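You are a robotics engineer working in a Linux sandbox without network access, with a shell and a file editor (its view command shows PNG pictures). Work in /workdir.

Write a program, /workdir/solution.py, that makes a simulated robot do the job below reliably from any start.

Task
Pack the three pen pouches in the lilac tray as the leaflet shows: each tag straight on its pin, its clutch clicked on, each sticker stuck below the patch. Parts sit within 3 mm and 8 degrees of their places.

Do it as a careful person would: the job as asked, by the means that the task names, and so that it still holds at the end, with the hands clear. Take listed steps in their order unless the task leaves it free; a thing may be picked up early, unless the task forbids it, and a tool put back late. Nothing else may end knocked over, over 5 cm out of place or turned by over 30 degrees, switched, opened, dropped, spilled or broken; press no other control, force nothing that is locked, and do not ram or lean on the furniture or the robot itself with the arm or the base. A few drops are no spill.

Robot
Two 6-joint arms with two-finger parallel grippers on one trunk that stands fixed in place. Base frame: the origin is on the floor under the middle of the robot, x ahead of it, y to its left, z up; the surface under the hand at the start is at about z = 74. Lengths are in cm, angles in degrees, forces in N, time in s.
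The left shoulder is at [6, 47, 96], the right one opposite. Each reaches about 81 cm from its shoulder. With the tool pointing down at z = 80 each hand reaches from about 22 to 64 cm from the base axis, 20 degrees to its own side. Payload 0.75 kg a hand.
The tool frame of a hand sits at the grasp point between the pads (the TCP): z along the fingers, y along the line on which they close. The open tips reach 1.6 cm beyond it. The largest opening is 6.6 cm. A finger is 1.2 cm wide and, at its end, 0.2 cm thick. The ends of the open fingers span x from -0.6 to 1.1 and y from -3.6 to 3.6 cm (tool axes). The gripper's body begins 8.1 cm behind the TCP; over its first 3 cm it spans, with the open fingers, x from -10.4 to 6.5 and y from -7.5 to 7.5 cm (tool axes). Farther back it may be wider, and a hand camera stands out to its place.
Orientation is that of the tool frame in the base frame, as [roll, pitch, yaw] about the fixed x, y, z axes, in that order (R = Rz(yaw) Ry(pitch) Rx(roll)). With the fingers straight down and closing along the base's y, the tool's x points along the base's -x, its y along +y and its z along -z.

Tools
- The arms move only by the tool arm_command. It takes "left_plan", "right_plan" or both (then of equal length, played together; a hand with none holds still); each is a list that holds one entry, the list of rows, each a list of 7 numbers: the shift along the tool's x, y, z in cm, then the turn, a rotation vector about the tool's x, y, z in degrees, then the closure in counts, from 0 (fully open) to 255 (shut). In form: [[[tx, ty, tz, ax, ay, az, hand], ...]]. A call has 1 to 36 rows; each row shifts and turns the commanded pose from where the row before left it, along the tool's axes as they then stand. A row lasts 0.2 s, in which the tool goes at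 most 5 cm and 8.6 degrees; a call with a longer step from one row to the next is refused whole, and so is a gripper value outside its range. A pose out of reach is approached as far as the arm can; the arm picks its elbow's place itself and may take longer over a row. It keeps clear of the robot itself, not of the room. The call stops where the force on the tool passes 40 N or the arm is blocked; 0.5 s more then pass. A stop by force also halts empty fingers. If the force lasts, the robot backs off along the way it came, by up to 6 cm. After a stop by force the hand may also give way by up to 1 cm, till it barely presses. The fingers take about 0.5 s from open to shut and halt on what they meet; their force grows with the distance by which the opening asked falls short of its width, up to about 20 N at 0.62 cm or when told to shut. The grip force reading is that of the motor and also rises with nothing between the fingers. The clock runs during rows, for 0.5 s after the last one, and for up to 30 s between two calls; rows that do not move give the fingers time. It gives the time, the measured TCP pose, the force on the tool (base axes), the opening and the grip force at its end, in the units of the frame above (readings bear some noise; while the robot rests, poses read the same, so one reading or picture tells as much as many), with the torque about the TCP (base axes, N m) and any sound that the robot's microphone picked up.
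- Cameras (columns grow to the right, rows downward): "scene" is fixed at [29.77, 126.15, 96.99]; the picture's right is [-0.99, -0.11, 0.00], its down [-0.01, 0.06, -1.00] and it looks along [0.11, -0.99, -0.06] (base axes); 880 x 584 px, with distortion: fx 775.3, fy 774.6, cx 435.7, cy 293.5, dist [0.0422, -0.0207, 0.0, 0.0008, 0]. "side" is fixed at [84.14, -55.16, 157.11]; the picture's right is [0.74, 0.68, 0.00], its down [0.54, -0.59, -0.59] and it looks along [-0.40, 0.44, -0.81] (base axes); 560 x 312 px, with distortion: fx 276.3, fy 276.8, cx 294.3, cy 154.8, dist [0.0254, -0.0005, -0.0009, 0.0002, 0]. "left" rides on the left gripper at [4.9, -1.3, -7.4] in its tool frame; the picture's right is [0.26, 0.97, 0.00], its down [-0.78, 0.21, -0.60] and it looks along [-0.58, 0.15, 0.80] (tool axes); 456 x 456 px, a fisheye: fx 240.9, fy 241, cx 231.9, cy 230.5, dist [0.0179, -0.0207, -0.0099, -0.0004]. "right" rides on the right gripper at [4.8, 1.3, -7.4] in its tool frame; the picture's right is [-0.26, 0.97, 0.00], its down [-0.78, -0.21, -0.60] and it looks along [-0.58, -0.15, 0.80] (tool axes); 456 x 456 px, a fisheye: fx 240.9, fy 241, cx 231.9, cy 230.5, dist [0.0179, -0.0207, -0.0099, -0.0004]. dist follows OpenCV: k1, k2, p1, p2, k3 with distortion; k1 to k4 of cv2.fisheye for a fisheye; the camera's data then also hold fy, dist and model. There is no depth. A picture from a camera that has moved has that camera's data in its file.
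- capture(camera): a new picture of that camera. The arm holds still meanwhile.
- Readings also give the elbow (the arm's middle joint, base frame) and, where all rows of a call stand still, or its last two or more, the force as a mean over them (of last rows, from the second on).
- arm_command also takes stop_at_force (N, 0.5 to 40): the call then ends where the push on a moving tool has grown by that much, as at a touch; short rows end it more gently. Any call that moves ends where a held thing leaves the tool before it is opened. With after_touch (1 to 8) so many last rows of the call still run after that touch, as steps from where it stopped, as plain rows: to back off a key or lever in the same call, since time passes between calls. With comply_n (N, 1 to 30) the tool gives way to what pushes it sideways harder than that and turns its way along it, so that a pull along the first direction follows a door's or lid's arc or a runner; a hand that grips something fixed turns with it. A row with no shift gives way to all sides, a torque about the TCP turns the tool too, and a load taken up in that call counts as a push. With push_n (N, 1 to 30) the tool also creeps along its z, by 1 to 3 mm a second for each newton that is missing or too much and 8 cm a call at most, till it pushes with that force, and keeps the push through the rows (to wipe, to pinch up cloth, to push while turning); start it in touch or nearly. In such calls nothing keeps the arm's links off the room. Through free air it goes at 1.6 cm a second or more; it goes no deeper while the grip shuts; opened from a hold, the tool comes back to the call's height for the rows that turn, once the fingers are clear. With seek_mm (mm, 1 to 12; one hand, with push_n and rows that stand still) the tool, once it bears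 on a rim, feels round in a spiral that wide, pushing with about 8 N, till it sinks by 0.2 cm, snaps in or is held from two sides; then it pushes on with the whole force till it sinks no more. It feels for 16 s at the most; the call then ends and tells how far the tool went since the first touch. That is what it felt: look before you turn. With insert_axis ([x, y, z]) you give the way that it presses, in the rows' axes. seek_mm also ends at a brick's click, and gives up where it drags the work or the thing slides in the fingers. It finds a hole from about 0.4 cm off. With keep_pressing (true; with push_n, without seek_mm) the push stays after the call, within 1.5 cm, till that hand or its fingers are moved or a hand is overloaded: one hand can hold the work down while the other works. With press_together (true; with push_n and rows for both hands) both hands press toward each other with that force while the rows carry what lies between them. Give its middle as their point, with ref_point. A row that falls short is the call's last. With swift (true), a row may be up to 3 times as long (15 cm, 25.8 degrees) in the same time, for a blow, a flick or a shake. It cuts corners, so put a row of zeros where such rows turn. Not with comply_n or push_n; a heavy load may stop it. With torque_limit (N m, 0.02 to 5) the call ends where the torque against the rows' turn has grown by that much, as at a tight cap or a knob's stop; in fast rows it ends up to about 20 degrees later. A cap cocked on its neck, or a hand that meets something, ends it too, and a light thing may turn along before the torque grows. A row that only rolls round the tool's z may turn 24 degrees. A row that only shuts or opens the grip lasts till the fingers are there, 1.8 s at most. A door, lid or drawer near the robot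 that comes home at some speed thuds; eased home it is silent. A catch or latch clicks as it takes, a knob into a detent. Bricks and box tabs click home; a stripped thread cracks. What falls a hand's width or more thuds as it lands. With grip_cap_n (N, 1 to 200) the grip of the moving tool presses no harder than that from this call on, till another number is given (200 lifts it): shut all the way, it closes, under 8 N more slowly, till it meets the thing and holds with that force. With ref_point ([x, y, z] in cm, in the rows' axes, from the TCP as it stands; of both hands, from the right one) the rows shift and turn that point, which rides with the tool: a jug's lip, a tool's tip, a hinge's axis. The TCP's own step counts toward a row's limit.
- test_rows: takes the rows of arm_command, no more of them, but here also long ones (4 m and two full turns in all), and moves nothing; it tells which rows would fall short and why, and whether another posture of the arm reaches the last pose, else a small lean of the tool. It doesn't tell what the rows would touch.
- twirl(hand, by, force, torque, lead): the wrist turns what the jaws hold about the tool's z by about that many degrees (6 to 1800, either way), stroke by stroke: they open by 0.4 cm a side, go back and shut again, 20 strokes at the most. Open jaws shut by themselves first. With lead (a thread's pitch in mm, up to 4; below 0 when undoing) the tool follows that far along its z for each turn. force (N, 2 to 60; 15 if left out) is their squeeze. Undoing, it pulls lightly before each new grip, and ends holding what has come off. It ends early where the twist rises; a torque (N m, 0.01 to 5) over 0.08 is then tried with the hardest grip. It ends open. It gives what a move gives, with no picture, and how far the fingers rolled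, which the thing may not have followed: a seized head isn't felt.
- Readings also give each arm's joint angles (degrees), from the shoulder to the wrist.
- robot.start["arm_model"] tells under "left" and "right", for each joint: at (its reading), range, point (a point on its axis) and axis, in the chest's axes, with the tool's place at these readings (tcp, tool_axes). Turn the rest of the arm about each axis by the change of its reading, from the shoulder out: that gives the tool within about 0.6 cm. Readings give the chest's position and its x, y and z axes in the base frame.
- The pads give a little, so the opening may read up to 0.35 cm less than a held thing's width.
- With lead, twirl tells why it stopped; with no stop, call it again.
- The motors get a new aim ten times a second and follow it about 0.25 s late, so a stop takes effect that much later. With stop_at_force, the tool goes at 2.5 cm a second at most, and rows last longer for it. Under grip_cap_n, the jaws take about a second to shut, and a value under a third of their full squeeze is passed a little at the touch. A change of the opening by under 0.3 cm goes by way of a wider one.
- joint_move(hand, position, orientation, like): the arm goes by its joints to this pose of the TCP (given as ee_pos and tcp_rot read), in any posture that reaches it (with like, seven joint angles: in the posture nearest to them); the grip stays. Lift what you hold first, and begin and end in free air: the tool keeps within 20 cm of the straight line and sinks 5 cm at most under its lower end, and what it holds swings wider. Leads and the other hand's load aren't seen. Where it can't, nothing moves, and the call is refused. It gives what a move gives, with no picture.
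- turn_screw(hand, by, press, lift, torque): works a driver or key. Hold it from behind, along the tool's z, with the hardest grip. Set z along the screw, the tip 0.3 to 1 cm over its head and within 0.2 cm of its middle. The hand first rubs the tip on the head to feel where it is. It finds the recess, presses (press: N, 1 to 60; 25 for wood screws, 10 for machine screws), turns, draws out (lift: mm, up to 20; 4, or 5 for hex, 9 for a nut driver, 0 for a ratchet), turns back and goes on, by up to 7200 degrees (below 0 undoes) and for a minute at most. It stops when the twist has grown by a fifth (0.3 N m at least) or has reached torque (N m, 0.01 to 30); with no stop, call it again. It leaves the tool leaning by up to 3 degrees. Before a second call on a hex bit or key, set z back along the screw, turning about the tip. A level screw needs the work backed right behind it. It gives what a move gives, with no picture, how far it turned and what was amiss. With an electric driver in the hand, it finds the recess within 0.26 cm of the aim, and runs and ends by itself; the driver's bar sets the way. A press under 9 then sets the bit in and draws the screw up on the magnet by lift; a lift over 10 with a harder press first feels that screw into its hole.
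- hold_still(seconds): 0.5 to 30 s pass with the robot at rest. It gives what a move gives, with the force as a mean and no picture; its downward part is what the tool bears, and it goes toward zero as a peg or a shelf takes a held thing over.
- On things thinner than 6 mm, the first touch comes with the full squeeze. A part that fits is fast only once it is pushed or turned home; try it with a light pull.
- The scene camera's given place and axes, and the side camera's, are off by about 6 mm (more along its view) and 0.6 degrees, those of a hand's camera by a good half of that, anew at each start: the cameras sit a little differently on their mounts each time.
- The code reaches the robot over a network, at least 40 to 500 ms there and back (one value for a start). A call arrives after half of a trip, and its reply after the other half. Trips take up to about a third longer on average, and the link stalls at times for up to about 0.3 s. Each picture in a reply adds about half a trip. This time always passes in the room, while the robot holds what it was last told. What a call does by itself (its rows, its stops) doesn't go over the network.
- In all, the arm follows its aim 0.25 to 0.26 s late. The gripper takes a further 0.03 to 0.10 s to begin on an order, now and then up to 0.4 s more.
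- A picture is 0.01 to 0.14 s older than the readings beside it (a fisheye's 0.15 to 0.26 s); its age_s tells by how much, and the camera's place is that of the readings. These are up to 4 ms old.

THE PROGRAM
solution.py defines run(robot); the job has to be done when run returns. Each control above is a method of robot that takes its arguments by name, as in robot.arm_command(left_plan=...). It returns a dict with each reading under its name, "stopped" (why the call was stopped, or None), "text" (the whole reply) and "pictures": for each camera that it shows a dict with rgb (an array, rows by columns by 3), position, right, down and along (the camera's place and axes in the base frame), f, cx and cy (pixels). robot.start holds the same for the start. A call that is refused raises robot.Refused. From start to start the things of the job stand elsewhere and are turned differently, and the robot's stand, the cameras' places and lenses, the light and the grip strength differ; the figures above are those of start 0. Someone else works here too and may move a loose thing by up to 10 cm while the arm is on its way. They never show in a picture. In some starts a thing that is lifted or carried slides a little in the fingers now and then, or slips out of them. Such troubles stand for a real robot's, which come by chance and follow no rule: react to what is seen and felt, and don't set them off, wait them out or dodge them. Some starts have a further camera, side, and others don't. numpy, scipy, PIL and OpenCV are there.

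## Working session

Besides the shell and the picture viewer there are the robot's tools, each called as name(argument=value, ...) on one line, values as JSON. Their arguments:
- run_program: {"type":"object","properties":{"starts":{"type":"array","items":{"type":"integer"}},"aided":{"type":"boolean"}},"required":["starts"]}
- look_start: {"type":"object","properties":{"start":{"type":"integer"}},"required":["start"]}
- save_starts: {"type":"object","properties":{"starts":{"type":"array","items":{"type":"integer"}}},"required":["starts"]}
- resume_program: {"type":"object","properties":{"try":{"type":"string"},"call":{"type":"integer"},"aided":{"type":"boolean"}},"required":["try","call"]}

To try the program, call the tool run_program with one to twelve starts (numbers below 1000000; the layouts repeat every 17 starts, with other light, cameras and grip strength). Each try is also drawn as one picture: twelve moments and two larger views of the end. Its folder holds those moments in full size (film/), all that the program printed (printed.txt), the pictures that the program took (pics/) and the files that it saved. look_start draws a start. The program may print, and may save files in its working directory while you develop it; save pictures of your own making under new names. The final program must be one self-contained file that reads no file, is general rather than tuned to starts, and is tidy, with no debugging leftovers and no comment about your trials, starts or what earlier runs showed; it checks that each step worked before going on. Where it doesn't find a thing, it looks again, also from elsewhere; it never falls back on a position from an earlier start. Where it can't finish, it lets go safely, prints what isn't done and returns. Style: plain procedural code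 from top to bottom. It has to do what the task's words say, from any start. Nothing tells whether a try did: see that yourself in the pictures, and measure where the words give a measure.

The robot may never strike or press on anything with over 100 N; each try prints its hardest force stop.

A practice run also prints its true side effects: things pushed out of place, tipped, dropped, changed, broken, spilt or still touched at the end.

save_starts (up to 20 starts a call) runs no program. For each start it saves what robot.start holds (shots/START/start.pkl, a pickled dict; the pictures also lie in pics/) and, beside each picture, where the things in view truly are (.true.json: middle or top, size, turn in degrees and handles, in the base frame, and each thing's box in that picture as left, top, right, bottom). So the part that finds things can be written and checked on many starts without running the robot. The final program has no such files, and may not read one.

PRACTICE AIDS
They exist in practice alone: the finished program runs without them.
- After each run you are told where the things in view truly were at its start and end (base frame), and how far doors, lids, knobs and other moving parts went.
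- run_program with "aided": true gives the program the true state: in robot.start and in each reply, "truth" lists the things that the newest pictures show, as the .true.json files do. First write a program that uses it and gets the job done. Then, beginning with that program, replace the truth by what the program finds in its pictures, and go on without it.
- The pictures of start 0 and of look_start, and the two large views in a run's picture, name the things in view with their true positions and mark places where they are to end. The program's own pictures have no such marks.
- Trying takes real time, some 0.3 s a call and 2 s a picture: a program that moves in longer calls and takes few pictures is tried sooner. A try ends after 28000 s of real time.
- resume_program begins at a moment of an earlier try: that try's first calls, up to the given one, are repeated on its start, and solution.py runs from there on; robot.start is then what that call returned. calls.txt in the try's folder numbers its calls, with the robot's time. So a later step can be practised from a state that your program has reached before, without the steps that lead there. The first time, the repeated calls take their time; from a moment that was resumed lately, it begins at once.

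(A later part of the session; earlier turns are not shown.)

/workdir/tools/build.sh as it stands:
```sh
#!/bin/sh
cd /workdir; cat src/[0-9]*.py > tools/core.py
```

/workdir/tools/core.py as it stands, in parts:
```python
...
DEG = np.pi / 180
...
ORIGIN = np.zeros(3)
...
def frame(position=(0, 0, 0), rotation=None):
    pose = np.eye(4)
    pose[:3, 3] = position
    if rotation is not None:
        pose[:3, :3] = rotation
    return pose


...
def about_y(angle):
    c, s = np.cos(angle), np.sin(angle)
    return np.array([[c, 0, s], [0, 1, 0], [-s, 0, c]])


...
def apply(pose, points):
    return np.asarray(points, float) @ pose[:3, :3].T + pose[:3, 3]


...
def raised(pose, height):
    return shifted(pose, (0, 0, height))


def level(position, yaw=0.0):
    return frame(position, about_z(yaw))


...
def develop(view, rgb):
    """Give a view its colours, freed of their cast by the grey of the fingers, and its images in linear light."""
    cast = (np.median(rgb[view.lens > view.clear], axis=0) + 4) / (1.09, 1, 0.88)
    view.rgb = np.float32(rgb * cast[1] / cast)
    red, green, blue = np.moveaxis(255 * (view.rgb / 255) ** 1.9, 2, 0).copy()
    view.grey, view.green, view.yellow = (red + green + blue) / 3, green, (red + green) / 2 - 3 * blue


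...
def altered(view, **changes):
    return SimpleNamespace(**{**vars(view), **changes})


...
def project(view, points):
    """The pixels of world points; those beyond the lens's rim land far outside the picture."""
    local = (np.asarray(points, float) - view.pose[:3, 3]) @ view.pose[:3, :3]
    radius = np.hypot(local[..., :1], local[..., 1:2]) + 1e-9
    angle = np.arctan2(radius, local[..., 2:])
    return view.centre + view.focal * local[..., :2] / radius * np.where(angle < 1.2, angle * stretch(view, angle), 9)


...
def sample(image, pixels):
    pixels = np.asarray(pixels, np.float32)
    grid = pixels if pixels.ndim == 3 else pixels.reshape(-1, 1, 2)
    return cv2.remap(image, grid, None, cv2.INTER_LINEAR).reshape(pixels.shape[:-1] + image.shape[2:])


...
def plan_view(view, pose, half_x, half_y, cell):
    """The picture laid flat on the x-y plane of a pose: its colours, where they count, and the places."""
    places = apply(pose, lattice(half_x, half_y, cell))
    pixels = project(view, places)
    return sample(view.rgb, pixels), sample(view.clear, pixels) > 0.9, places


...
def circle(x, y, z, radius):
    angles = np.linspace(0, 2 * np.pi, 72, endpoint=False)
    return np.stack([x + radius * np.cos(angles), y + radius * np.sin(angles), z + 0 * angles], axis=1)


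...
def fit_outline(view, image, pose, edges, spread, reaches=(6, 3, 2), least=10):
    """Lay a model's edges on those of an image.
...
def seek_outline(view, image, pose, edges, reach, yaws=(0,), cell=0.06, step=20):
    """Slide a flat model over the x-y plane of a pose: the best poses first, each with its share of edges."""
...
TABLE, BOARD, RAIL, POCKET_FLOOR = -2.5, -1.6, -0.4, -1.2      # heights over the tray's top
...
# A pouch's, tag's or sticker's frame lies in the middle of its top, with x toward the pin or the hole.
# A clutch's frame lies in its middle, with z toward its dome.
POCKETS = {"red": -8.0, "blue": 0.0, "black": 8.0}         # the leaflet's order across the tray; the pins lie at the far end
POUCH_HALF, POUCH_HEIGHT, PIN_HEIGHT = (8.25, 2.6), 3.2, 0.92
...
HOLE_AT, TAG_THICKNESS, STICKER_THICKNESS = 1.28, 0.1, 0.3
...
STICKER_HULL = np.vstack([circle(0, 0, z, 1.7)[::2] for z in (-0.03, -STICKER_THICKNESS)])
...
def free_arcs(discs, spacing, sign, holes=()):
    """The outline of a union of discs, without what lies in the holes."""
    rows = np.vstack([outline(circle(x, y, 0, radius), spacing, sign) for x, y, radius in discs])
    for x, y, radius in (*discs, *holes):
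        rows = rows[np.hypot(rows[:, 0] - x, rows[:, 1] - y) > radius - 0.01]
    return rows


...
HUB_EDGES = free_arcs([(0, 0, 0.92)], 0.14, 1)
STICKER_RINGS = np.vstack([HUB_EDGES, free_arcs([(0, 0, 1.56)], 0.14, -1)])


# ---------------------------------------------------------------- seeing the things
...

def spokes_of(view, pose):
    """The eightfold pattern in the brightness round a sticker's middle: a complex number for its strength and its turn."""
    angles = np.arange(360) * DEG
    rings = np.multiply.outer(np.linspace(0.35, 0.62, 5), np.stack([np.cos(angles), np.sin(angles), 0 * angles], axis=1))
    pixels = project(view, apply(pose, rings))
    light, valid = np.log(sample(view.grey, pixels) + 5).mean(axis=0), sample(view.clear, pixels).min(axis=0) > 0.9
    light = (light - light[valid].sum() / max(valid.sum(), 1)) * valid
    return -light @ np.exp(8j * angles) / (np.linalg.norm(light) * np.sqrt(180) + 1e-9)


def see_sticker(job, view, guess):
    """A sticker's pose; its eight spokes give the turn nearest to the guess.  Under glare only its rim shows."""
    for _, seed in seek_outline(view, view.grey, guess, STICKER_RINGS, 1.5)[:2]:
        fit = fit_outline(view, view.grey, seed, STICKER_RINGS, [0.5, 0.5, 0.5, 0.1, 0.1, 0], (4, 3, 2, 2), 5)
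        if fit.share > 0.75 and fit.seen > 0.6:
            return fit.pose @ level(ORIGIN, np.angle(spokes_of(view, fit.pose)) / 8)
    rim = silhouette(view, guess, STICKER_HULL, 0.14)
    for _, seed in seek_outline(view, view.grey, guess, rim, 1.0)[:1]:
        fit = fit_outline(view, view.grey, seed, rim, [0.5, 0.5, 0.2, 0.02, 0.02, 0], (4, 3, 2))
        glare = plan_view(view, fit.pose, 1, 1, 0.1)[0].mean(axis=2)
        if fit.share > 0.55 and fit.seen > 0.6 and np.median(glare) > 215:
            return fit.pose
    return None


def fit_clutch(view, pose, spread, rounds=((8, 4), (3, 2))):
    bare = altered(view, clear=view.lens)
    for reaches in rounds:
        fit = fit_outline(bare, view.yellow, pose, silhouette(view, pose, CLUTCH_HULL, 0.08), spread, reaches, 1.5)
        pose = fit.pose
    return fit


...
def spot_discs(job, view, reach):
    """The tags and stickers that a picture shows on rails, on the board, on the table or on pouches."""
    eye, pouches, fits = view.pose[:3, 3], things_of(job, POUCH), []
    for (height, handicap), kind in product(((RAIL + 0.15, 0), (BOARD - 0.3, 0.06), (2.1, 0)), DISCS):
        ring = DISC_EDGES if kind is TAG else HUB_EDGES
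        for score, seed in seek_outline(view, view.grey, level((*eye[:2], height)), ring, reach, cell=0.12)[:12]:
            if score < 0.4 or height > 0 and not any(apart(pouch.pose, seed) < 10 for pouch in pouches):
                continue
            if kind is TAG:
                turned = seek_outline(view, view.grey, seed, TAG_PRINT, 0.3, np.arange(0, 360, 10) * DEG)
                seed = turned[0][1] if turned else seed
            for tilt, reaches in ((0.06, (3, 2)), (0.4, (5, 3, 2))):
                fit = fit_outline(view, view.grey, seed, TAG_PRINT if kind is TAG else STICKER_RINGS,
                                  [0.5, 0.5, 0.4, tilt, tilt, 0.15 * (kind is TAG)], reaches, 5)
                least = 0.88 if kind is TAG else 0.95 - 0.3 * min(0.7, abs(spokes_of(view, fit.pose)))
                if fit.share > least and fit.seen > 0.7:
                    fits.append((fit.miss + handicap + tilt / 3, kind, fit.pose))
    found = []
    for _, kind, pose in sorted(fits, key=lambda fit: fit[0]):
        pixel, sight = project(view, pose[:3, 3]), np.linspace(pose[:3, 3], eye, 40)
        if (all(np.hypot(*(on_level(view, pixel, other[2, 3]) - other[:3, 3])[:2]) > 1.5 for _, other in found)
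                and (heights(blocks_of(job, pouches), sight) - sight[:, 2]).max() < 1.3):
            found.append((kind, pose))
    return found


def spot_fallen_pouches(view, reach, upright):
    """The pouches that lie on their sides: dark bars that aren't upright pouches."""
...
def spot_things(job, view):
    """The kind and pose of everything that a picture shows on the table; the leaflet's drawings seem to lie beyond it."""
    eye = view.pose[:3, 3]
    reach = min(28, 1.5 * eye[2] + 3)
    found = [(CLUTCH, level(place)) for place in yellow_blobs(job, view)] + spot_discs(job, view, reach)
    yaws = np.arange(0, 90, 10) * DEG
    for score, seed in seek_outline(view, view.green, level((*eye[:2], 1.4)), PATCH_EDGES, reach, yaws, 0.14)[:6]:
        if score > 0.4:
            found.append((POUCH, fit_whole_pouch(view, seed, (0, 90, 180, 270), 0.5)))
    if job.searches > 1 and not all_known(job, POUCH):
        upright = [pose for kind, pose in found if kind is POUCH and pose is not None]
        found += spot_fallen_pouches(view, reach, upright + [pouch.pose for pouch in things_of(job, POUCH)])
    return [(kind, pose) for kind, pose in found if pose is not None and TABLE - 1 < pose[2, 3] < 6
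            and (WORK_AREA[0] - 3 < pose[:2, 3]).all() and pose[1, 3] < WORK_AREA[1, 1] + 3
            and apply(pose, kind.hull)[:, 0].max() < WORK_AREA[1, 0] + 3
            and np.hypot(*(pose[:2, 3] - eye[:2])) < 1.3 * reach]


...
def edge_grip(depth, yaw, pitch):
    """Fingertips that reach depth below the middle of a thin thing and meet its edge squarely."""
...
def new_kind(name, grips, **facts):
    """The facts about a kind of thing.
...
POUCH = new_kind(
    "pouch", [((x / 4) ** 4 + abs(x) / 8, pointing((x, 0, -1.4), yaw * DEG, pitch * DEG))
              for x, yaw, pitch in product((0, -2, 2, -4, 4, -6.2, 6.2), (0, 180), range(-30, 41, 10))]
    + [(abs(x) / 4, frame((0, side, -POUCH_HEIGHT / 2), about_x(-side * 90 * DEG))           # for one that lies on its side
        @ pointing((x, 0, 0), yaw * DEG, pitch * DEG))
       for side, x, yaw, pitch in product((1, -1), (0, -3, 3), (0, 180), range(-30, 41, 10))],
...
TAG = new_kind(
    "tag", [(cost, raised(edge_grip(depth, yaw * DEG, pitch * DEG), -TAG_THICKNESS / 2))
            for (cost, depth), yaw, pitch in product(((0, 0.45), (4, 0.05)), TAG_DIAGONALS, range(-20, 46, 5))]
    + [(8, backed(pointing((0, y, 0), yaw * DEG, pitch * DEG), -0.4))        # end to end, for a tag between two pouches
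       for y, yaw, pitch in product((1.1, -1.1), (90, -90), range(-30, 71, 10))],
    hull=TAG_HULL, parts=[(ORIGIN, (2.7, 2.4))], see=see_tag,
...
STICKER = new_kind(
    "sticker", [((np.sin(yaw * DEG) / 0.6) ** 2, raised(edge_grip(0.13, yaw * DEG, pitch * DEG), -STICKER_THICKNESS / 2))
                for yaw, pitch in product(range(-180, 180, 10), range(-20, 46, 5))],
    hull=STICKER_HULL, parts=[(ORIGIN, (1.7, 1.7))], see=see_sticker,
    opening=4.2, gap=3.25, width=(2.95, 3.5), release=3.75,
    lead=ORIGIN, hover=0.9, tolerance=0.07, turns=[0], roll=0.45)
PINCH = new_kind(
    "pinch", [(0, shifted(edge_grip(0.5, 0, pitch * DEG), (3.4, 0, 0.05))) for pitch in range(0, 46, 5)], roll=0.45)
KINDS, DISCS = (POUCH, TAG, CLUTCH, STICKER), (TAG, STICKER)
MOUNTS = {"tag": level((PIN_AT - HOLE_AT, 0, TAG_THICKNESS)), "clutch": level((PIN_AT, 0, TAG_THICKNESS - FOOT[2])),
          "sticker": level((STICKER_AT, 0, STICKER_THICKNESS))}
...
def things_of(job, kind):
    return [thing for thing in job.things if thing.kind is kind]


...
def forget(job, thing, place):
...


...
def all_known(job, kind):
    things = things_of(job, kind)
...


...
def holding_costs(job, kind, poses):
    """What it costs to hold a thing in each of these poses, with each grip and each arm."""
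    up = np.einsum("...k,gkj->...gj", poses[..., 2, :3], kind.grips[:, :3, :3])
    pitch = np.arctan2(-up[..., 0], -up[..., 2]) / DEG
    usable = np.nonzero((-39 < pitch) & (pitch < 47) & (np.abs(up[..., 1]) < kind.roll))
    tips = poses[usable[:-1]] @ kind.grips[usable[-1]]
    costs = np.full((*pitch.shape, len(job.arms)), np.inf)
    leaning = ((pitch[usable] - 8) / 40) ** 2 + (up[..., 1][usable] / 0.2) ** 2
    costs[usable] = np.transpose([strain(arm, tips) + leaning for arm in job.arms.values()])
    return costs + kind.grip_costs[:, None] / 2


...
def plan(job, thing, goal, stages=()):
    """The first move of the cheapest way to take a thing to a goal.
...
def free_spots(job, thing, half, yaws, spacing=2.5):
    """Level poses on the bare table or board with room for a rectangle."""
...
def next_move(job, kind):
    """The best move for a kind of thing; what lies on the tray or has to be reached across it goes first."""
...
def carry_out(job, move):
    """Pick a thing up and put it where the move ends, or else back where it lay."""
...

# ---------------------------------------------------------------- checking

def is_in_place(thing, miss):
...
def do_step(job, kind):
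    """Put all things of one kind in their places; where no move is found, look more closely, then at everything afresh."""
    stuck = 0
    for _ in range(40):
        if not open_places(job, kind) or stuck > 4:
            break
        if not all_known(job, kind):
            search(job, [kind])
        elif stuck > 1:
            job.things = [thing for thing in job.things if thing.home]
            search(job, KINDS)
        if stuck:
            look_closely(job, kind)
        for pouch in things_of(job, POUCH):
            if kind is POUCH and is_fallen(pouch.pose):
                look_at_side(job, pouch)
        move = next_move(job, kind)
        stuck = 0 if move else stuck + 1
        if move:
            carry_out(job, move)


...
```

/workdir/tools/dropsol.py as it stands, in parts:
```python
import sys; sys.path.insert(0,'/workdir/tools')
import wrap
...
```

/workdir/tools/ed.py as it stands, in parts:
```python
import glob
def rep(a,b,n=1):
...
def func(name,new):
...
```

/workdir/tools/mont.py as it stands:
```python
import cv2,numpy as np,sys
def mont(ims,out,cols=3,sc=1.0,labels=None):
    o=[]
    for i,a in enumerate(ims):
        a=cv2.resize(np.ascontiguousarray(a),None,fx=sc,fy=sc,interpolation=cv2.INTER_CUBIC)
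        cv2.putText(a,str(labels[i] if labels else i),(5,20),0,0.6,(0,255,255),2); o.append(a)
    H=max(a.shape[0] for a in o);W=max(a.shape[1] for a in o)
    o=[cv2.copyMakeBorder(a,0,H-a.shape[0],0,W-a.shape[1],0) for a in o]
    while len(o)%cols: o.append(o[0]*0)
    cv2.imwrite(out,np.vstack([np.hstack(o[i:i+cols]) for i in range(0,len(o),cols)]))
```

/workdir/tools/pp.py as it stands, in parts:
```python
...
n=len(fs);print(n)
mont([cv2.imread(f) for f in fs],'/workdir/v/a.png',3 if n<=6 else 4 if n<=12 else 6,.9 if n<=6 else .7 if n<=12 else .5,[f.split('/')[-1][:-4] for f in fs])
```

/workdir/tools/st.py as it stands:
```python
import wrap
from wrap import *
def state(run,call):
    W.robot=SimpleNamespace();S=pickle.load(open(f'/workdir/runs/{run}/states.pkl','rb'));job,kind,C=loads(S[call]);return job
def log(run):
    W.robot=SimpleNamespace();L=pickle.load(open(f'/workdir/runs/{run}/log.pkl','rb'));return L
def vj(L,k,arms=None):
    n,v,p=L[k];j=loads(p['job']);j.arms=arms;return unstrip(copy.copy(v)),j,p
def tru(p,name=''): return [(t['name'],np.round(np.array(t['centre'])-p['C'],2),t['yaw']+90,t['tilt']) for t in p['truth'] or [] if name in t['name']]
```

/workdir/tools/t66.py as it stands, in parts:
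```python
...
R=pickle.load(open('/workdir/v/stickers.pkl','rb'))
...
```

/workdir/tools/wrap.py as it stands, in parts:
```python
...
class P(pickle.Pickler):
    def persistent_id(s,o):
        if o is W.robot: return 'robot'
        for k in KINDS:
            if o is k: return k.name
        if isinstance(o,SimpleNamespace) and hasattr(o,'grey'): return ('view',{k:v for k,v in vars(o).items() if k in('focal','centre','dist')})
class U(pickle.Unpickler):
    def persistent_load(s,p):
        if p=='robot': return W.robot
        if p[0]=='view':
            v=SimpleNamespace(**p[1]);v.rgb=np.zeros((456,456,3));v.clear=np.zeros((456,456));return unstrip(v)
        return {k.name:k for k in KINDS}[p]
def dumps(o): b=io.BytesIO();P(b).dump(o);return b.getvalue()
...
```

```bash
cd /workdir && cp -r src src_065 && cat > tools/t67.py <<'EOF'
from st import *
from t66 import P,R
from scipy.ndimage import gaussian_filter1d as G
GAPS=np.array([51,103,181,193,252,282,342,357])
def sc(p,v,hp):
    l=(p-p[v].sum()/max(v.sum(),1))*v
    if hp: l=(l-G(l,hp,mode='wrap'))*v
    l=l/(np.linalg.norm(l)+1e-9)*np.sqrt(360)
    return np.array([-l[(GAPS[:,None]+t+np.arange(-2,3))%360].mean() for t in range(0,360,45)])
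print(len(R),R[0][:4])
for hp in (0,15,25):
    S=np.array([sc(*p,hp) for p in P]);d=np.array([r[3] for r in R])
    for lo,hi in ((0,13),(13,17),(17,22),(22,99)):
        m=(d>=lo)&(d<hi)
        if not m.any(): continue
        s=S[m];w=s[:,1:].max(1)
        print(hp,lo,hi,m.sum(),'right',np.round(np.percentile(s[:,0],[0,1,5,50]),2),'wrong',np.round(np.percentile(w,[50,95,99,100]),2),'right-wrong',np.round(np.percentile(s[:,0]-w,[0,1,5,50]),2))
EOF
cd tools && python t67.py; sed -n 1,90p ../src/10_frames.py
```

```text
1269 ('063_start1001', 36, 'search', 23.128328086431868)
0 0 13 643 right [0.8  0.85 1.08 1.47] wrong [0.41 0.67 0.78 0.83] right-wrong [0.14 0.54 0.69 1.05]
0 13 17 421 right [0.36 0.5  0.74 1.64] wrong [0.47 0.64 0.75 0.88] right-wrong [0.1  0.22 0.45 1.18]
0 17 22 139 right [-0.37 -0.09  0.3   1.65] wrong [0.48 0.63 0.68 0.88] right-wrong [-0.8  -0.53  0.06  1.17]
0 22 99 66 right [-0.1  -0.04  0.19  1.64] wrong [0.44 0.68 0.78 0.79] right-wrong [-0.56 -0.54 -0.2   1.18]
15 0 13 643 right [0.75 0.95 1.07 1.46] wrong [0.4  0.63 0.74 0.91] right-wrong [0.1  0.57 0.7  1.04]
15 13 17 421 right [0.85 0.99 1.14 1.6 ] wrong [0.47 0.64 0.72 0.85] right-wrong [0.41 0.5  0.7  1.14]
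15 17 22 139 right [-0.34 -0.02  0.68  1.65] wrong [0.48 0.62 0.81 0.87] right-wrong [-0.75 -0.47  0.17  1.17]
15 22 99 66 right [-0.06 -0.03  0.2   1.64] wrong [0.43 0.69 0.78 0.79] right-wrong [-0.58 -0.55 -0.21  1.25]
25 0 13 643 right [0.8  1.02 1.15 1.53] wrong [0.43 0.66 0.79 0.92] right-wrong [0.09 0.61 0.74 1.11]
25 13 17 421 right [0.91 1.03 1.19 1.67] wrong [0.48 0.65 0.72 0.89] right-wrong [0.47 0.54 0.74 1.19]
25 17 22 139 right [-0.39 -0.08  0.69  1.7 ] wrong [0.47 0.62 0.78 0.89] right-wrong [-0.84 -0.56  0.19  1.22]
25 22 99 66 right [-0.08 -0.01  0.23  1.66] wrong [0.45 0.7  0.79 0.8 ] right-wrong [-0.65 -0.57 -0.16  1.26]
# ---------------------------------------------------------------- frames

def frame(position=(0, 0, 0), rotation=None):
    pose = np.eye(4)
    pose[:3, 3] = position
    if rotation is not None:
        pose[:3, :3] = rotation
    return pose


def about_x(angle):
    c, s = np.cos(angle), np.sin(angle)
    return np.array([[1, 0, 0], [0, c, -s], [0, s, c]])


def about_y(angle):
    c, s = np.cos(angle), np.sin(angle)
    return np.array([[c, 0, s], [0, 1, 0], [-s, 0, c]])


def about_z(angle):
    c, s = np.cos(angle), np.sin(angle)
    return np.array([[c, -s, 0], [s, c, 0], [0, 0, 1]])


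def twist(six):
    """The pose for a shift and a rotation vector."""
    return frame(six[:3], cv2.Rodrigues(np.array(six[3:6], float))[0])


def turn_between(a, b):
    """The rotation vector, in world axes, that takes pose a to pose b."""
    return Rotation.from_matrix(b[:3, :3] @ a[:3, :3].T).as_rotvec()


def inverse(pose):
    return frame(-pose[:3, :3].T @ pose[:3, 3], pose[:3, :3].T)


def apply(pose, points):
    return np.asarray(points, float) @ pose[:3, :3].T + pose[:3, 3]


def shifted(pose, shift):
    return frame(pose[:3, 3] + shift, pose[:3, :3])


def raised(pose, height):
    return shifted(pose, (0, 0, height))


def level(position, yaw=0.0):
    return frame(position, about_z(yaw))


def yaw_of(pose):
    return np.arctan2(pose[1, 0], pose[0, 0])


def tilt_of(pose):
    return np.arccos(np.clip(pose[2, 2], -1, 1))


def wrapped(angle):
    return (angle + np.pi) % (2 * np.pi) - np.pi


def pointing(position, yaw=0.0, pitch=0.0):
    """A tool pose with the fingers down, leaning by pitch toward the heading yaw."""
    return frame(position, about_z(yaw) @ about_y(np.pi - pitch))


def backed(pose, distance):
    """A tool pose drawn back along its fingers."""
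    return pose @ frame((0, 0, -distance))


def six_of(pose):
    return np.r_[pose[:3, 3], cv2.Rodrigues(pose[:3, :3])[0].ravel()]


def apart(a, b):
    """How far two poses lie from each other, seen from above."""
    return np.hypot(*(a[:2, 3] - b[:2, 3]))
```

```bash
cd /workdir && ls runs | grep 065_ ; grep -n "" runs/065_start20033/trace.txt | sed -n '/ 3[4-9][0-9] /,$p' | awk -F: '{print $2}' | tail -95 | cut -c1-170
```

```text
065_start20025
065_start20026
065_start20027
065_start20028
065_start20029
065_start20030
065_start20031
065_start20032
065_start20033
065_start20034
065_start20035
065_start20036
```

```bash
cd /workdir && cat > tools/e1.py <<'EOF'
import sys; sys.path.insert(0,'/workdir/tools')
from ed import *
func('spokes_of','''
def ring_profile(view, pose, inner, outer):
    """How the brightness varies round a sticker's middle, degree by degree, in units of its spread; nought where hidden."""
    angles = np.arange(360) * DEG
    rings = np.multiply.outer(np.linspace(inner, outer, 5), np.stack([np.cos(angles), np.sin(angles), 0 * angles], axis=1))
    pixels = project(view, apply(pose, rings))
    light, valid = np.log(sample(view.grey, pixels) + 5).mean(axis=0), sample(view.clear, pixels).min(axis=0) > 0.9
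    light = (light - light[valid].sum() / max(valid.sum(), 1)) * valid
    return light / (light.std() + 1e-9)


def spokes_of(view, pose):
    """The eightfold pattern of a sticker's wheel: a complex number for its strength and its turn."""
    return -np.sqrt(2) * np.mean(ring_profile(view, pose, 0.35, 0.62) * np.exp(8j * np.arange(360) * DEG))


def turned_by_print(view, pose):
    """A sticker's pose, turned to the nearest spoke, or to another one where its lettering clearly says so."""
    pose = pose @ level(ORIGIN, np.angle(spokes_of(view, pose)) / 8)
    light, gaps = ring_profile(view, pose, 1.04, 1.28), np.add.outer(WORD_GAPS, range(-2, 3))
    darkness, turn = max((-light[(gaps + turn) % 360].mean(), turn) for turn in range(0, 360, 45))
    return pose @ level(ORIGIN, turn * DEG) if darkness > 1.05 else pose
''')
rep('''STICKER_RINGS = np.vstack([HUB_EDGES, free_arcs([(0, 0, 1.56)], 0.14, -1)])
''','''STICKER_RINGS = np.vstack([HUB_EDGES, free_arcs([(0, 0, 1.56)], 0.14, -1)])
WORD_GAPS = (51, 103, 181, 193, 252, 282, 342, 357)        # the headings at which the lettering round a sticker breaks off
''')
rep('''            return fit.pose @ level(ORIGIN, np.angle(spokes_of(view, fit.pose)) / 8)
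''','''            return turned_by_print(view, fit.pose)
''')
rep('''    """A sticker's pose; its eight spokes give the turn nearest to the guess.  Under glare only its rim shows."""
''','''    """A sticker's pose near a guess.  Under glare only its rim shows."""
''')
EOF
python tools/e1.py && sh tools/build.sh; tail -80 runs/065_start20033/trace.txt | cut -c1-150
```

```text
307  reached True [-0.08  0.03  0.15] F -0.5
309  picked (0.13,0.00,-0.11 y0 t0) 1.43
311  held v56 (-0.08,0.02,0.06 y0 t0) (5.96,-8.12,4.13 y45 t1) T(6.0,-8.2,4.1 y50 t4)
311  patch (0.07,-7.99,1.99 y0 t0)
318  home True [-0.05  0.03  0.08] 6c drag 3.5
324   !!  snap ['lower', 'click_on', 'slide']
324  lowered True [-0.02 -0.03  0.12] [1.14 1.44 4.27]
326 MOVE review none
329  patch (-0.00,-8.04,1.99 y-0 t0)
329  CHECK v57 tag red True (0.03,-0.04,-0.07 y1 t0) T(4.9,-8.1,2.1 y1 t0)
331  patch (-0.15,-0.05,2.03 y-0 t0)
331  CHECK v58 tag blue True (0.04,0.07,-0.09 y0 t0) T(4.8,0.0,2.1 y0 t0)
333  patch (-0.11,7.97,1.99 y-0 t0)
333  CHECK v59 tag black True (0.04,-0.05,-0.05 y1 t0) T(4.8,7.8,2.1 y1 t0)
333 MOVE sticker right 1 (5.80,-33.61,-0.33 y-0 t0) y-0p5 > black y-0p5
336  seen v60 True (5.76,-33.55,-0.10 y0 t0) T(5.8,-33.6,-0.2 y0 t0)
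339  home True [-0.01  0.07  0.05] 2c drag 3.3
343  reached True [0.08 0.05 0.02] F 0.2
345  picked (-0.04,0.00,0.04 y0 t0) 3.25
346   !! stopped in row 8 (right hand): the held thing left the tool; the commanded  thud ['travel', 'go', 'follow']
349  FORGET sticker
375 search s(-1,-34) s(-7,-34)
375 MOVE sticker right 1 (-0.82,-33.56,-0.18 y-0 t0) y-0p5 > black y-0p5
379  seen v73 True (-0.81,-33.52,-0.13 y-0 t0) T(-0.8,-33.6,-0.2 y0 t0)
382  home True [0.07 0.06 0.11] 2c drag 3.4
386  reached True [0.07 0.01 0.03] F 0.5
388  picked (-0.15,0.00,0.02 y0 t0) 3.27
390  held v74 (-0.07,0.02,0.02 y-0 t0) (-9.54,9.87,3.29 y-0 t1) T(-9.5,9.9,3.1 y0 t1)
390  patch (-0.14,7.92,2.07 y-1 t0)
397  home True [-0.08 -0.06 -0.13] 6c drag 3.2
400  held v75 (0.00,-0.00,-0.01 y0 t0) (-5.28,7.90,2.65 y-1 t0) T(-5.3,7.9,2.5 y-1 t1)
404  lowered True [ 0.04  0.08 -0.04] [0.54 1.93 7.99]
414  home True [0.02 0.02 0.2 ] 7c drag 2.5
423  patch (0.07,8.06,2.02 y-1 t0)
423  CHECK v76 sticker black True (0.02,-0.02,-0.05 y-1 t0) T(-5.0,8.1,2.1 y-2 t0)
449 search s(-7,-34) s(-5,8)
449 MOVE sticker right 1 (-7.38,-33.58,-0.26 y-0 t0) y-0p5 > blue y-0p5
453  seen v89 True (-7.45,-33.56,-0.11 y-0 t0) T(-7.4,-33.6,-0.2 y0 t0)
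456  home True [0.08 0.03 0.11] 2c drag 3.9
460  reached True [0.02 0.02 0.01] F 0.1
462  picked (-0.04,0.00,0.01 y0 t0) 3.27
464  held v90 (0.01,-0.00,-0.06 y5 t0) (-9.24,-0.56,3.59 y6 t1) T(-9.2,-0.6,3.4 y6 t1)
464  patch (-0.24,-0.03,2.11 y-0 t0)
468  home True [ 0.02 -0.03  0.11] 3c drag 3.4
471  held v91 (0.01,-0.01,-0.01 y0 t0) (-5.28,-0.05,2.72 y-0 t0) T(-5.3,-0.1,2.6 y-1 t0)
475  lowered True [ 0.09 -0.01 -0.11] [-0.12  0.89  8.71]
483  home True [-0.05  0.04  0.11] 5c drag 3.4
492  patch (0.08,0.15,2.04 y-0 t0)
492  CHECK v92 sticker blue True (-0.03,-0.06,-0.02 y-0 t0) T(-5.1,0.1,2.1 y0 t0)
518 search s(-5,8) s(-5,0)
518 MOVE sticker none
544 search s(-5,8) s(-5,0)
544 MOVE sticker none
570 search s(-5,8) s(-5,0)
570 MOVE sticker none
596 search s(-5,8) s(-5,0)
596 MOVE sticker none
622 search s(-5,8) s(-5,0)
622 MOVE sticker none
622 MOVE review none
625  patch (0.05,-8.01,1.97 y-0 t0)
625  CHECK v153 tag red True (0.03,-0.04,-0.06 y1 t0) T(5.0,-8.1,2.1 y1 t0)
627  patch (0.07,0.18,2.02 y0 t0)
627  CHECK v154 tag blue True (0.04,0.18,-0.04 y-5 t0) T(5.0,0.3,2.1 y-4 t0)
629  patch (0.06,8.10,2.02 y-1 t0)
629  CHECK v155 tag black True (0.04,-0.04,-0.05 y1 t0) T(5.0,8.0,2.1 y1 t0)
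631  patch (0.06,0.16,2.07 y-0 t0)
631  CHECK v156 sticker blue True (-0.02,-0.04,-0.09 y-0 t0) T(-5.1,0.1,2.1 y0 t0)
633  patch (0.04,8.05,2.10 y-1 t0)
633  CHECK v157 sticker black True (0.07,0.00,-0.12 y-1 t0) T(-5.0,8.1,2.1 y-2 t0)
658 search s(-5,8) s(-5,0)
658 MOVE sticker none
684 search s(-5,8) s(-5,0)
684 MOVE sticker none
710 search s(-5,8) s(-5,0)
710 MOVE sticker none
736 search s(-5,8) s(-5,0)
736 MOVE sticker none
762 search s(-5,8) s(-5,0)
762 MOVE sticker none
```

```bash
cd /workdir/tools && cat show.py && cat > t68.py <<'EOF'
from st import *
from show import *
L=log('065_start20033');ims=[]
P0=np.array([17.6,-17.9,-2.3])
for k in range(61,len(L)):
    v,j,p=vj(L,k);px=project(v,P0)
    if sample(v.clear,px)>.9:
        d=np.linalg.norm(v.pose[:3,3]-P0)
        print(k,L[k][0],np.round(px),round(d,1),end=' | ')
        if len(ims)<8 and d<33:
            im=np.uint8(np.clip(v.rgb,0,255))[...,::-1].copy();cv2.circle(im,tuple(np.int32(px)),32,(0,0,255),1);cv2.putText(im,str(k),(10,30),0,1,(0,0,255),2);ims.append(im)
cv2.imwrite('/workdir/v/a.png',np.vstack([np.hstack(ims[:4]),np.hstack(ims[4:8])]))
EOF
python t68.py
```

```text
import sys;sys.path.insert(0,'/workdir/tools')
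from core import *
from mont import mont
def draw(view,items,sc=2,gamma=0.7,crop=None):
    """items: (pose,edges or points,colour[,good])"""
    im=(255*(view.rgb/255)**gamma).astype(np.uint8)[...,::-1]
    im=cv2.resize(im,None,fx=sc,fy=sc,interpolation=cv2.INTER_CUBIC)
    for it in items:
        uv=(project(view,apply(it[0],np.asarray(it[1])[:,:3]))+0.5)*sc-0.5
        for k,p in enumerate(uv):
            c=it[2] if len(it)<4 or it[3][k] else (0,0,255)
            if abs(p).max()<5000: cv2.circle(im,(int(p[0]*16),int(p[1]*16)),14,c,-1,cv2.LINE_AA,4)
    if crop is not None:
        c,r=crop;c=np.clip(np.round(np.array(c)*sc).astype(int),r*sc,(456-r)*sc);im=im[c[1]-r*sc:c[1]+r*sc,c[0]-r*sc:c[0]+r*sc]
    return np.ascontiguousarray(im[::-1,::-1])
def flat(view,pose,hx,hy,cell,gamma=0.8):
    P=apply(pose,lattice(hx,hy,cell));uv=project(view,P).astype(np.float32)
    a=np.clip(cv2.remap(view.rgb,uv,None,cv2.INTER_CUBIC),0,255)
    return np.ascontiguousarray((255*(a/255)**gamma).astype(np.uint8)[::-1,::-1,::-1])
class Fake:
    def __init__(s,start): s.start=start
62 search [266. 247.] 31.1 | 63 search [228. 208.] 26.6 | 65 search [331. 302.] 44.7 | 68 search [47. 73.] 26.7 | 77 search [265. 285.] 26.8 | 79 search [297. 178.] 25.8 | 80 search [426.  81.] 32.0 | 82 search [280. 292.] 38.3 | 84 search [ 85. 198.] 31.4 | 85 search [122. 291.] 53.2 | 86 search [236. 353.] 56.9 | 87 search [117. 353.] 71.4 | 93 search [326. 264.] 26.1 | 94 search [315. 229.] 30.2 | 95 search [264. 201.] 26.3 | 96 search [421. 159.] 33.5 | 98 search [212. 299.] 38.3 | 99 search [ 31. 211.] 40.0 | 100 search [ 50. 141.] 29.3 | 102 search [144. 341.] 56.4 | 106 search [266. 248.] 31.0 | 107 search [227. 207.] 26.3 | 109 search [330. 303.] 44.7 | 112 search [48. 70.] 26.8 | 117 search [270. 288.]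 26.6 | 119 search [293. 181.] 25.8 | 120 search [427.  82.] 31.9 | 122 search [282. 295.] 38.3 | 124 search [ 85. 195.] 31.5 | 125 search [122. 293.] 53.0 | 126 search [236. 353.] 56.8 | 127 search [117. 354.] 71.1 | 129 search [329. 266.] 26.0 | 130 search [315. 230.] 30.2 | 131 search [264. 202.] 26.4 | 132 search [421. 159.] 33.4 | 134 search [211. 297.] 38.3 | 135 search [ 28. 211.] 40.0 | 136 search [ 52. 139.] 29.1 | 138 search [144. 341.] 56.5 | 142 search [264. 247.] 31.1 | 143 search [229. 202.] 26.7 | 145 search [330. 301.] 44.7 | 154 check [ 21. 179.] 29.7 | 156 check [ 20. 216.] 35.3 | 158 search [271. 284.] 26.8 | 160 search [293. 180.] 25.8 | 161 search [426.  80.] 32.0 | 163 search [282. 296.] 38.5 | 165 search [ 87. 197.] 31.6 | 166 search [121. 293.] 53.2 | 167 search [237. 354.] 56.7 | 168 search [117. 355.] 71.1 | 170 search [328. 271.] 26.1 | 171 search [315. 231.] 30.2 | 172 search [265. 198.] 26.4 | 173 search [421. 159.] 33.4 | 175 search [211. 299.] 38.4 | 176 search [ 27. 211.] 40.0 | 177 search [ 51. 142.] 29.2 | 179 search [143. 343.] 56.5 | 183 search [265. 247.] 31.1 | 184 search [228. 206.] 26.4 | 186 search [330. 301.] 44.7 | 189 search [49. 70.] 26.6 | 194 search [270. 286.] 26.6 | 196 search [296. 184.] 25.8 | 197 search [425.  80.] 32.1 | 199 search [280. 291.] 38.3 | 201 search [ 85. 198.] 31.6 | 202 search [121. 292.] 53.0 | 203 search [235. 356.] 56.7 | 204 search [117. 355.] 71.2 | 206 search [332. 270.] 26.0 | 207 search [313. 231.] 30.3 | 208 search [263. 203.] 26.3 | 209 search [420. 155.] 33.5 | 211 search [209. 297.] 38.4 | 212 search [ 27. 209.] 39.9 | 213 search [ 51. 141.] 29.2 | 215 search [144. 340.] 56.3 | 
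```

View /workdir/v/a.png

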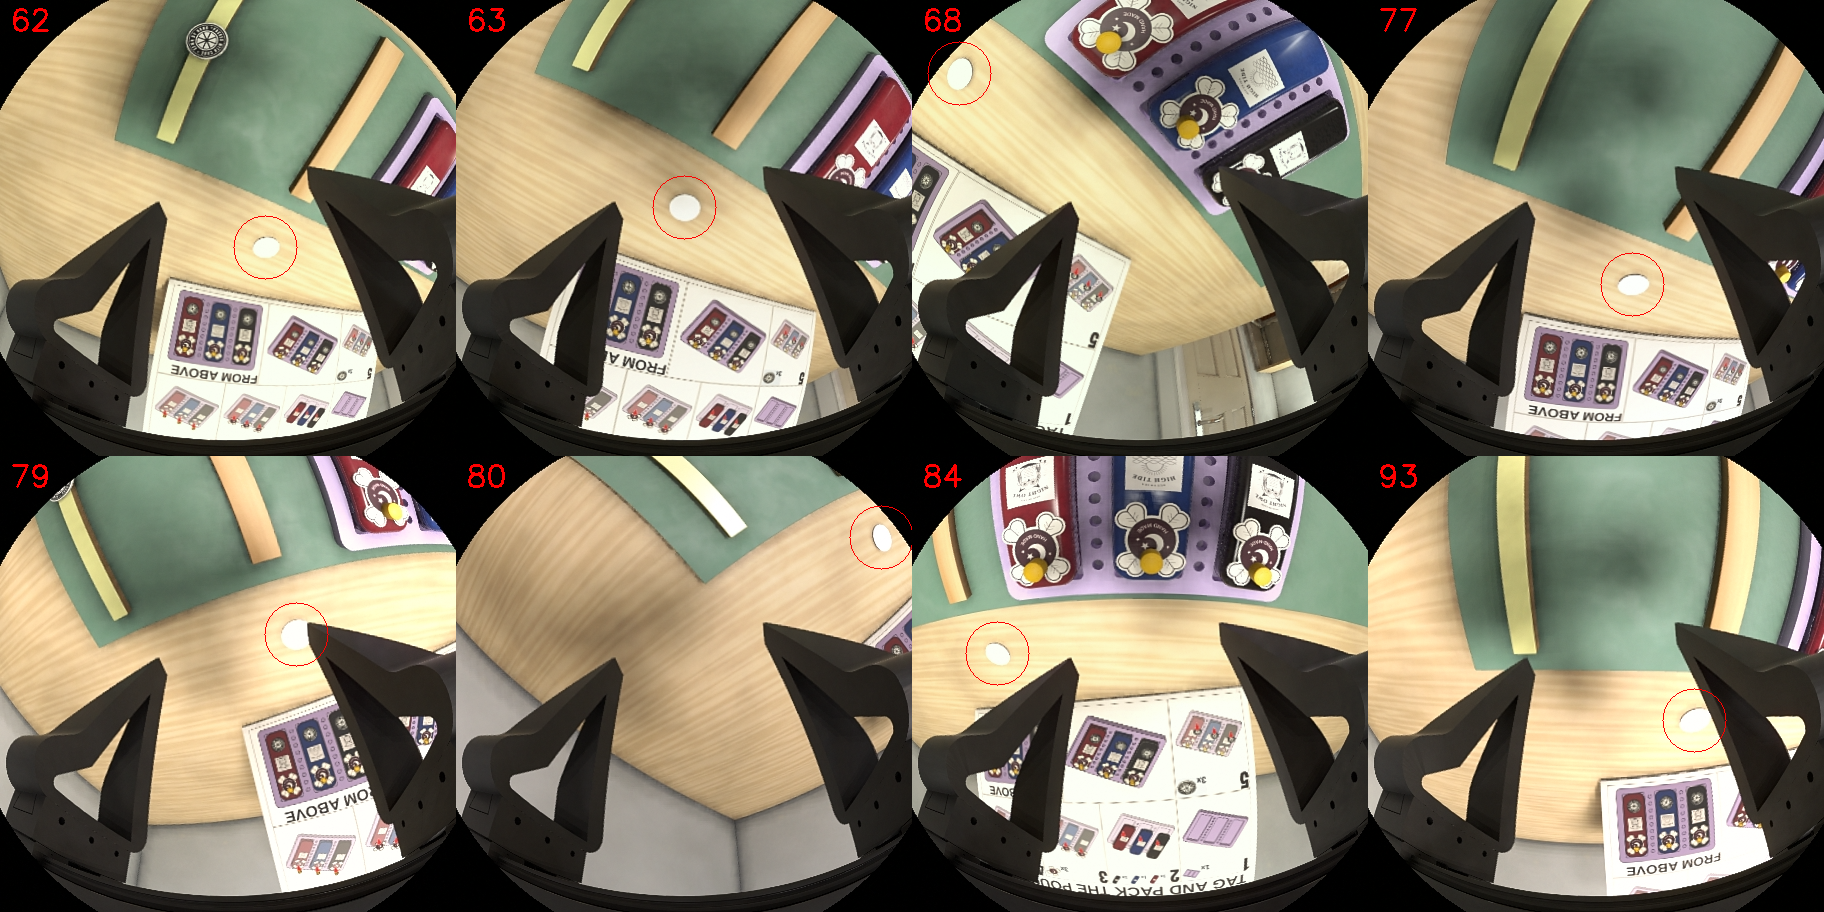

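```bash
cd /workdir && grep -n "def strip" -A12 tools/dev.py; grep -n "def strain" -B2 -A22 src/20_arm.py; cat src/00_head.py; cat > tools/e2.py <<'EOF'
import sys; sys.path.insert(0,'/workdir/tools')
from ed import *
rep('''    view.grey, view.green, view.yellow = (red + green + blue) / 3, green, (red + green) / 2 - 3 * blue
''','''    view.grey, view.green, view.blue, view.yellow = (red + green + blue) / 3, green, blue, (red + green) / 2 - 3 * blue
''')
rep('''# A clutch's frame lies in its middle, with z toward its dome.
''','''# A clutch's frame lies in its middle, with z toward its dome.  A blank is a sticker that lies with its white back up.
''')
rep('''WORD_GAPS = (''','''BLANK_EDGES = free_arcs([(0, 0, 1.7)], 0.14, 1)
WORD_GAPS = (''')
rep('''def fit_clutch(view, pose, spread''','''def see_blank(job, view, guess, reach=1.5):
    """The pose of a plain white disc of a sticker's size."""
    for _, seed in seek_outline(view, view.blue, guess, BLANK_EDGES, reach, cell=0.12)[:4]:
        fit = fit_outline(view, view.blue, seed, BLANK_EDGES, [0.5, 0.5, 0.4, 0.1, 0.1, 0], (5, 3, 2))
        rgb, valid, _ = plan_view(view, fit.pose, 1, 1, 0.1)
        if fit.share > 0.75 and fit.seen > 0.6 and valid.any() and rgb[valid].min() > 0.75 * rgb[valid].max():
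            return fit.pose
    return None


def fit_clutch(view, pose, spread''')
rep('''(2.1, 0)), DISCS):''','''(2.1, 0)), (TAG, STICKER)):''')
rep('''        found += spot_fallen_pouches(view, reach, upright + [pouch.pose for pouch in things_of(job, POUCH)])
''','''        found += spot_fallen_pouches(view, reach, upright + [pouch.pose for pouch in things_of(job, POUCH)])
    if job.searches > 1 and not all_known(job, STICKER):
        found += [(BLANK, see_blank(job, view, level((*eye[:2], height)), reach)) for height in (BOARD, 2.3)]
''')
rep('''PINCH = new_kind(''','''BLANK = new_kind(
    "blank", [(0, raised(edge_grip(0.13, 0, -38 * DEG), -STICKER_THICKNESS / 2))],
    hull=STICKER_HULL, parts=STICKER.parts, see=see_blank,
    opening=4.2, gap=3.25, width=STICKER.width, release=3.75,
    lead=ORIGIN, hover=0.9, turns=range(0, 360, 10), roll=0.45)
PINCH = new_kind(''')
rep('''(TAG, STICKER)
MOUNTS''','''(TAG, STICKER, BLANK)
MOUNTS''')
rep('''    usable = np.nonzero((-39 < pitch) & (pitch < 47) & (np.abs(up[..., 1]) < kind.roll))
''','''    usable = np.nonzero((-39 < pitch) & (pitch < (70 if kind is BLANK else 47)) & (np.abs(up[..., 1]) < kind.roll))
''')
rep('''# ---------------------------------------------------------------- checking
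''','''def turn_over(job, blank):
    """Let a blank go over a bare spot, turned a little past standing on edge, so that it falls face up."""
    spots = free_spots(job, blank, (4.2, 4.2), range(-90, 91, 45), 5)
    moves = [move for move in (plan(job, blank, spot @ frame((1.5, 0, 3.4), about_y(-104 * DEG))) for spot in spots) if move]
    if moves:
        carry_out(job, altered(min(moves, key=lambda move: move.cost), colour=None))
    forget(job, blank, blank.pose[:3, 3])


# ---------------------------------------------------------------- checking
''')
rep('''        move = next_move(job, kind)
        stuck''','''        for blank in things_of(job, BLANK):
            turn_over(job, blank)
        move = next_move(job, kind)
        stuck''')
EOF
python tools/e2.py && sh tools/build.sh && sed -i 's/for k in KINDS:$/for k in KINDS+(BLANK,):/; s/return {k.name:k for k in KINDS}\[p\]/return {k.name:k for k in KINDS+(BLANK,)}[p]/' tools/wrap.py && grep -n "BLANK" tools/wrap.py
cd tools && cat > t69.py <<'EOF'
from st import *
L=log('065_start20033')
P0=np.array([17.6,-17.9,-2.3]);t0=time.time()
for k in range(61,112):
    v,j,p=vj(L,k);px=project(v,P0);eye=v.pose[:3,3];reach=min(28,1.5*eye[2]+3)
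    r=[see_blank(j,v,level((*eye[:2],h)),reach) for h in (BOARD,2.3)]
    vis=sample(v.clear,px)>.9
    if vis and np.linalg.norm(eye-P0)<40 or any(x is not None for x in r): print(k,vis,round(np.linalg.norm(eye-P0)),[pose(x) for x in r])
print(time.time()-t0)
EOF
python t69.py
```

```text
4:def strip(v):
5-    w=copy.copy(v);w.hand=v.arm.hand;w.tips=v.arm.tips.copy();w.mount=v.arm.mount.copy();w.arm=None;w.rgb=(v.rgb/np.maximum(1,v.rgb.max(axis=(0,1))/255)).round().astype(np.uint8);w.grey=w.green=w.yellow=w.lens=None;w.clear=v.clear.astype(np.uint8);return w
6-def unstrip(w):
7-    i,j=np.indices(w.clear.shape);w.lens=np.float32(np.hypot(j-w.centre[0],i-w.centre[1])<1.02*w.focal[0]);w.lens[:3]=w.lens[-3:]=w.lens[:,:3]=w.lens[:,-3:]=0;w.clear=w.clear.astype(np.float32);develop(w,np.float32(w.rgb));return w
8-def save_arms(arms,path):
9-    pickle.dump({h:{k:v for k,v in vars(a).items() if k not in('robot','other','reply')} for h,a in arms.items()},open(path,'wb'))
10-def load_arms(robot,path):
11-    arms={h:SimpleNamespace(robot=robot,**d) for h,d in pickle.load(open(path,'rb')).items()}
12-    return arms
13-def truth(r,name=''):
14-    T=r['truth'];out={}
15-    if isinstance(T,dict): T=[t for v in T.values() for t in (v['things'] if isinstance(v,dict) else v)]
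16-    for t in T:
121-
122-
123:def strain(arm, tip):
124-    """A cost for reaching poses: it grows toward a stretched elbow and the joints' stops, and is endless beyond."""
125-    q = joints_for(arm, tip)
126-    room = 2.5 * np.minimum(q - arm.limits[0], np.minimum(arm.limits[1], TIGHTEST) - q).min(axis=-1)
127-    ease = np.minimum(room, np.minimum(q[..., 2] - arm.bend - 14 * DEG, 2 * q[..., 4] - 20 * DEG)) / DEG
128-    twisted = (q[..., 3] / (90 * DEG)) ** 2 + (q[..., 5] / (140 * DEG)) ** 2
129-    return np.where(ease < 5, np.inf, (np.maximum(0, 26 - ease) / 12) ** 2 + twisted)
130-
131-
132-def heading(arm, place):
133-    """The direction from the arm's shoulder to a place."""
134-    x, y, _ = place - apply(arm.base, arm.shoulder)
135-    return np.arctan2(y, x)
136-
137-
"""Pack three pen pouches in the tray, then give each its tag, its clutch and its sticker.

Lengths are in cm and angles in radians.  The world frame is the tray's frame as first seen:
its origin is the middle of the tray's top, x points away from the robot and z up.  Each arm's
true pose is learnt from its hand camera's views of the tray, and every grasp and placement is
aimed from close pictures and checked afterwards.
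"""
from contextlib import suppress
from itertools import product
from types import SimpleNamespace

import cv2
import numpy as np
from scipy.optimize import least_squares
from scipy.spatial.transform import Rotation

DEG = np.pi / 180
HANDS = ("right", "left")
ORIGIN = np.zeros(3)


27:        for k in KINDS+(BLANK,):
35:        return {k.name:k for k in KINDS+(BLANK,)}[p]
62 True 31 ['(17.39,-18.06,-1.87 y-0 t1)', None]
63 True 27 ['(17.59,-17.89,-2.24 y-0 t1)', None]
65 True 45 ['(-7.28,-33.39,-0.65 y0 t5)', None]
68 True 27 [None, None]
77 True 27 ['(17.43,-18.00,-2.05 y-0 t1)', None]
79 True 26 ['(17.29,-17.97,-1.61 y0 t1)', None]
80 True 32 [None, None]
81 False 42 ['(-7.35,-33.52,-0.47 y0 t4)', '(-7.46,-33.60,0.11 y-0 t6)']
82 True 38 [None, None]
84 True 31 ['(17.42,-17.71,-1.92 y-0 t1)', None]
93 True 26 ['(16.86,-18.27,-1.51 y-0 t1)', None]
94 True 30 ['(17.26,-18.05,-1.78 y-0 t3)', None]
95 True 26 ['(17.45,-17.94,-1.97 y-0 t2)', None]
96 True 33 ['(17.51,-18.00,-2.02 y0 t1)', None]
98 True 38 [None, None]
99 True 40 [None, None]
100 True 29 ['(17.46,-17.77,-2.00 y-0 t0)', None]
106 True 31 ['(17.20,-18.21,-1.60 y-0 t1)', None]
107 True 26 ['(17.50,-17.96,-2.05 y-0 t1)', None]
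6.371352910995483
```

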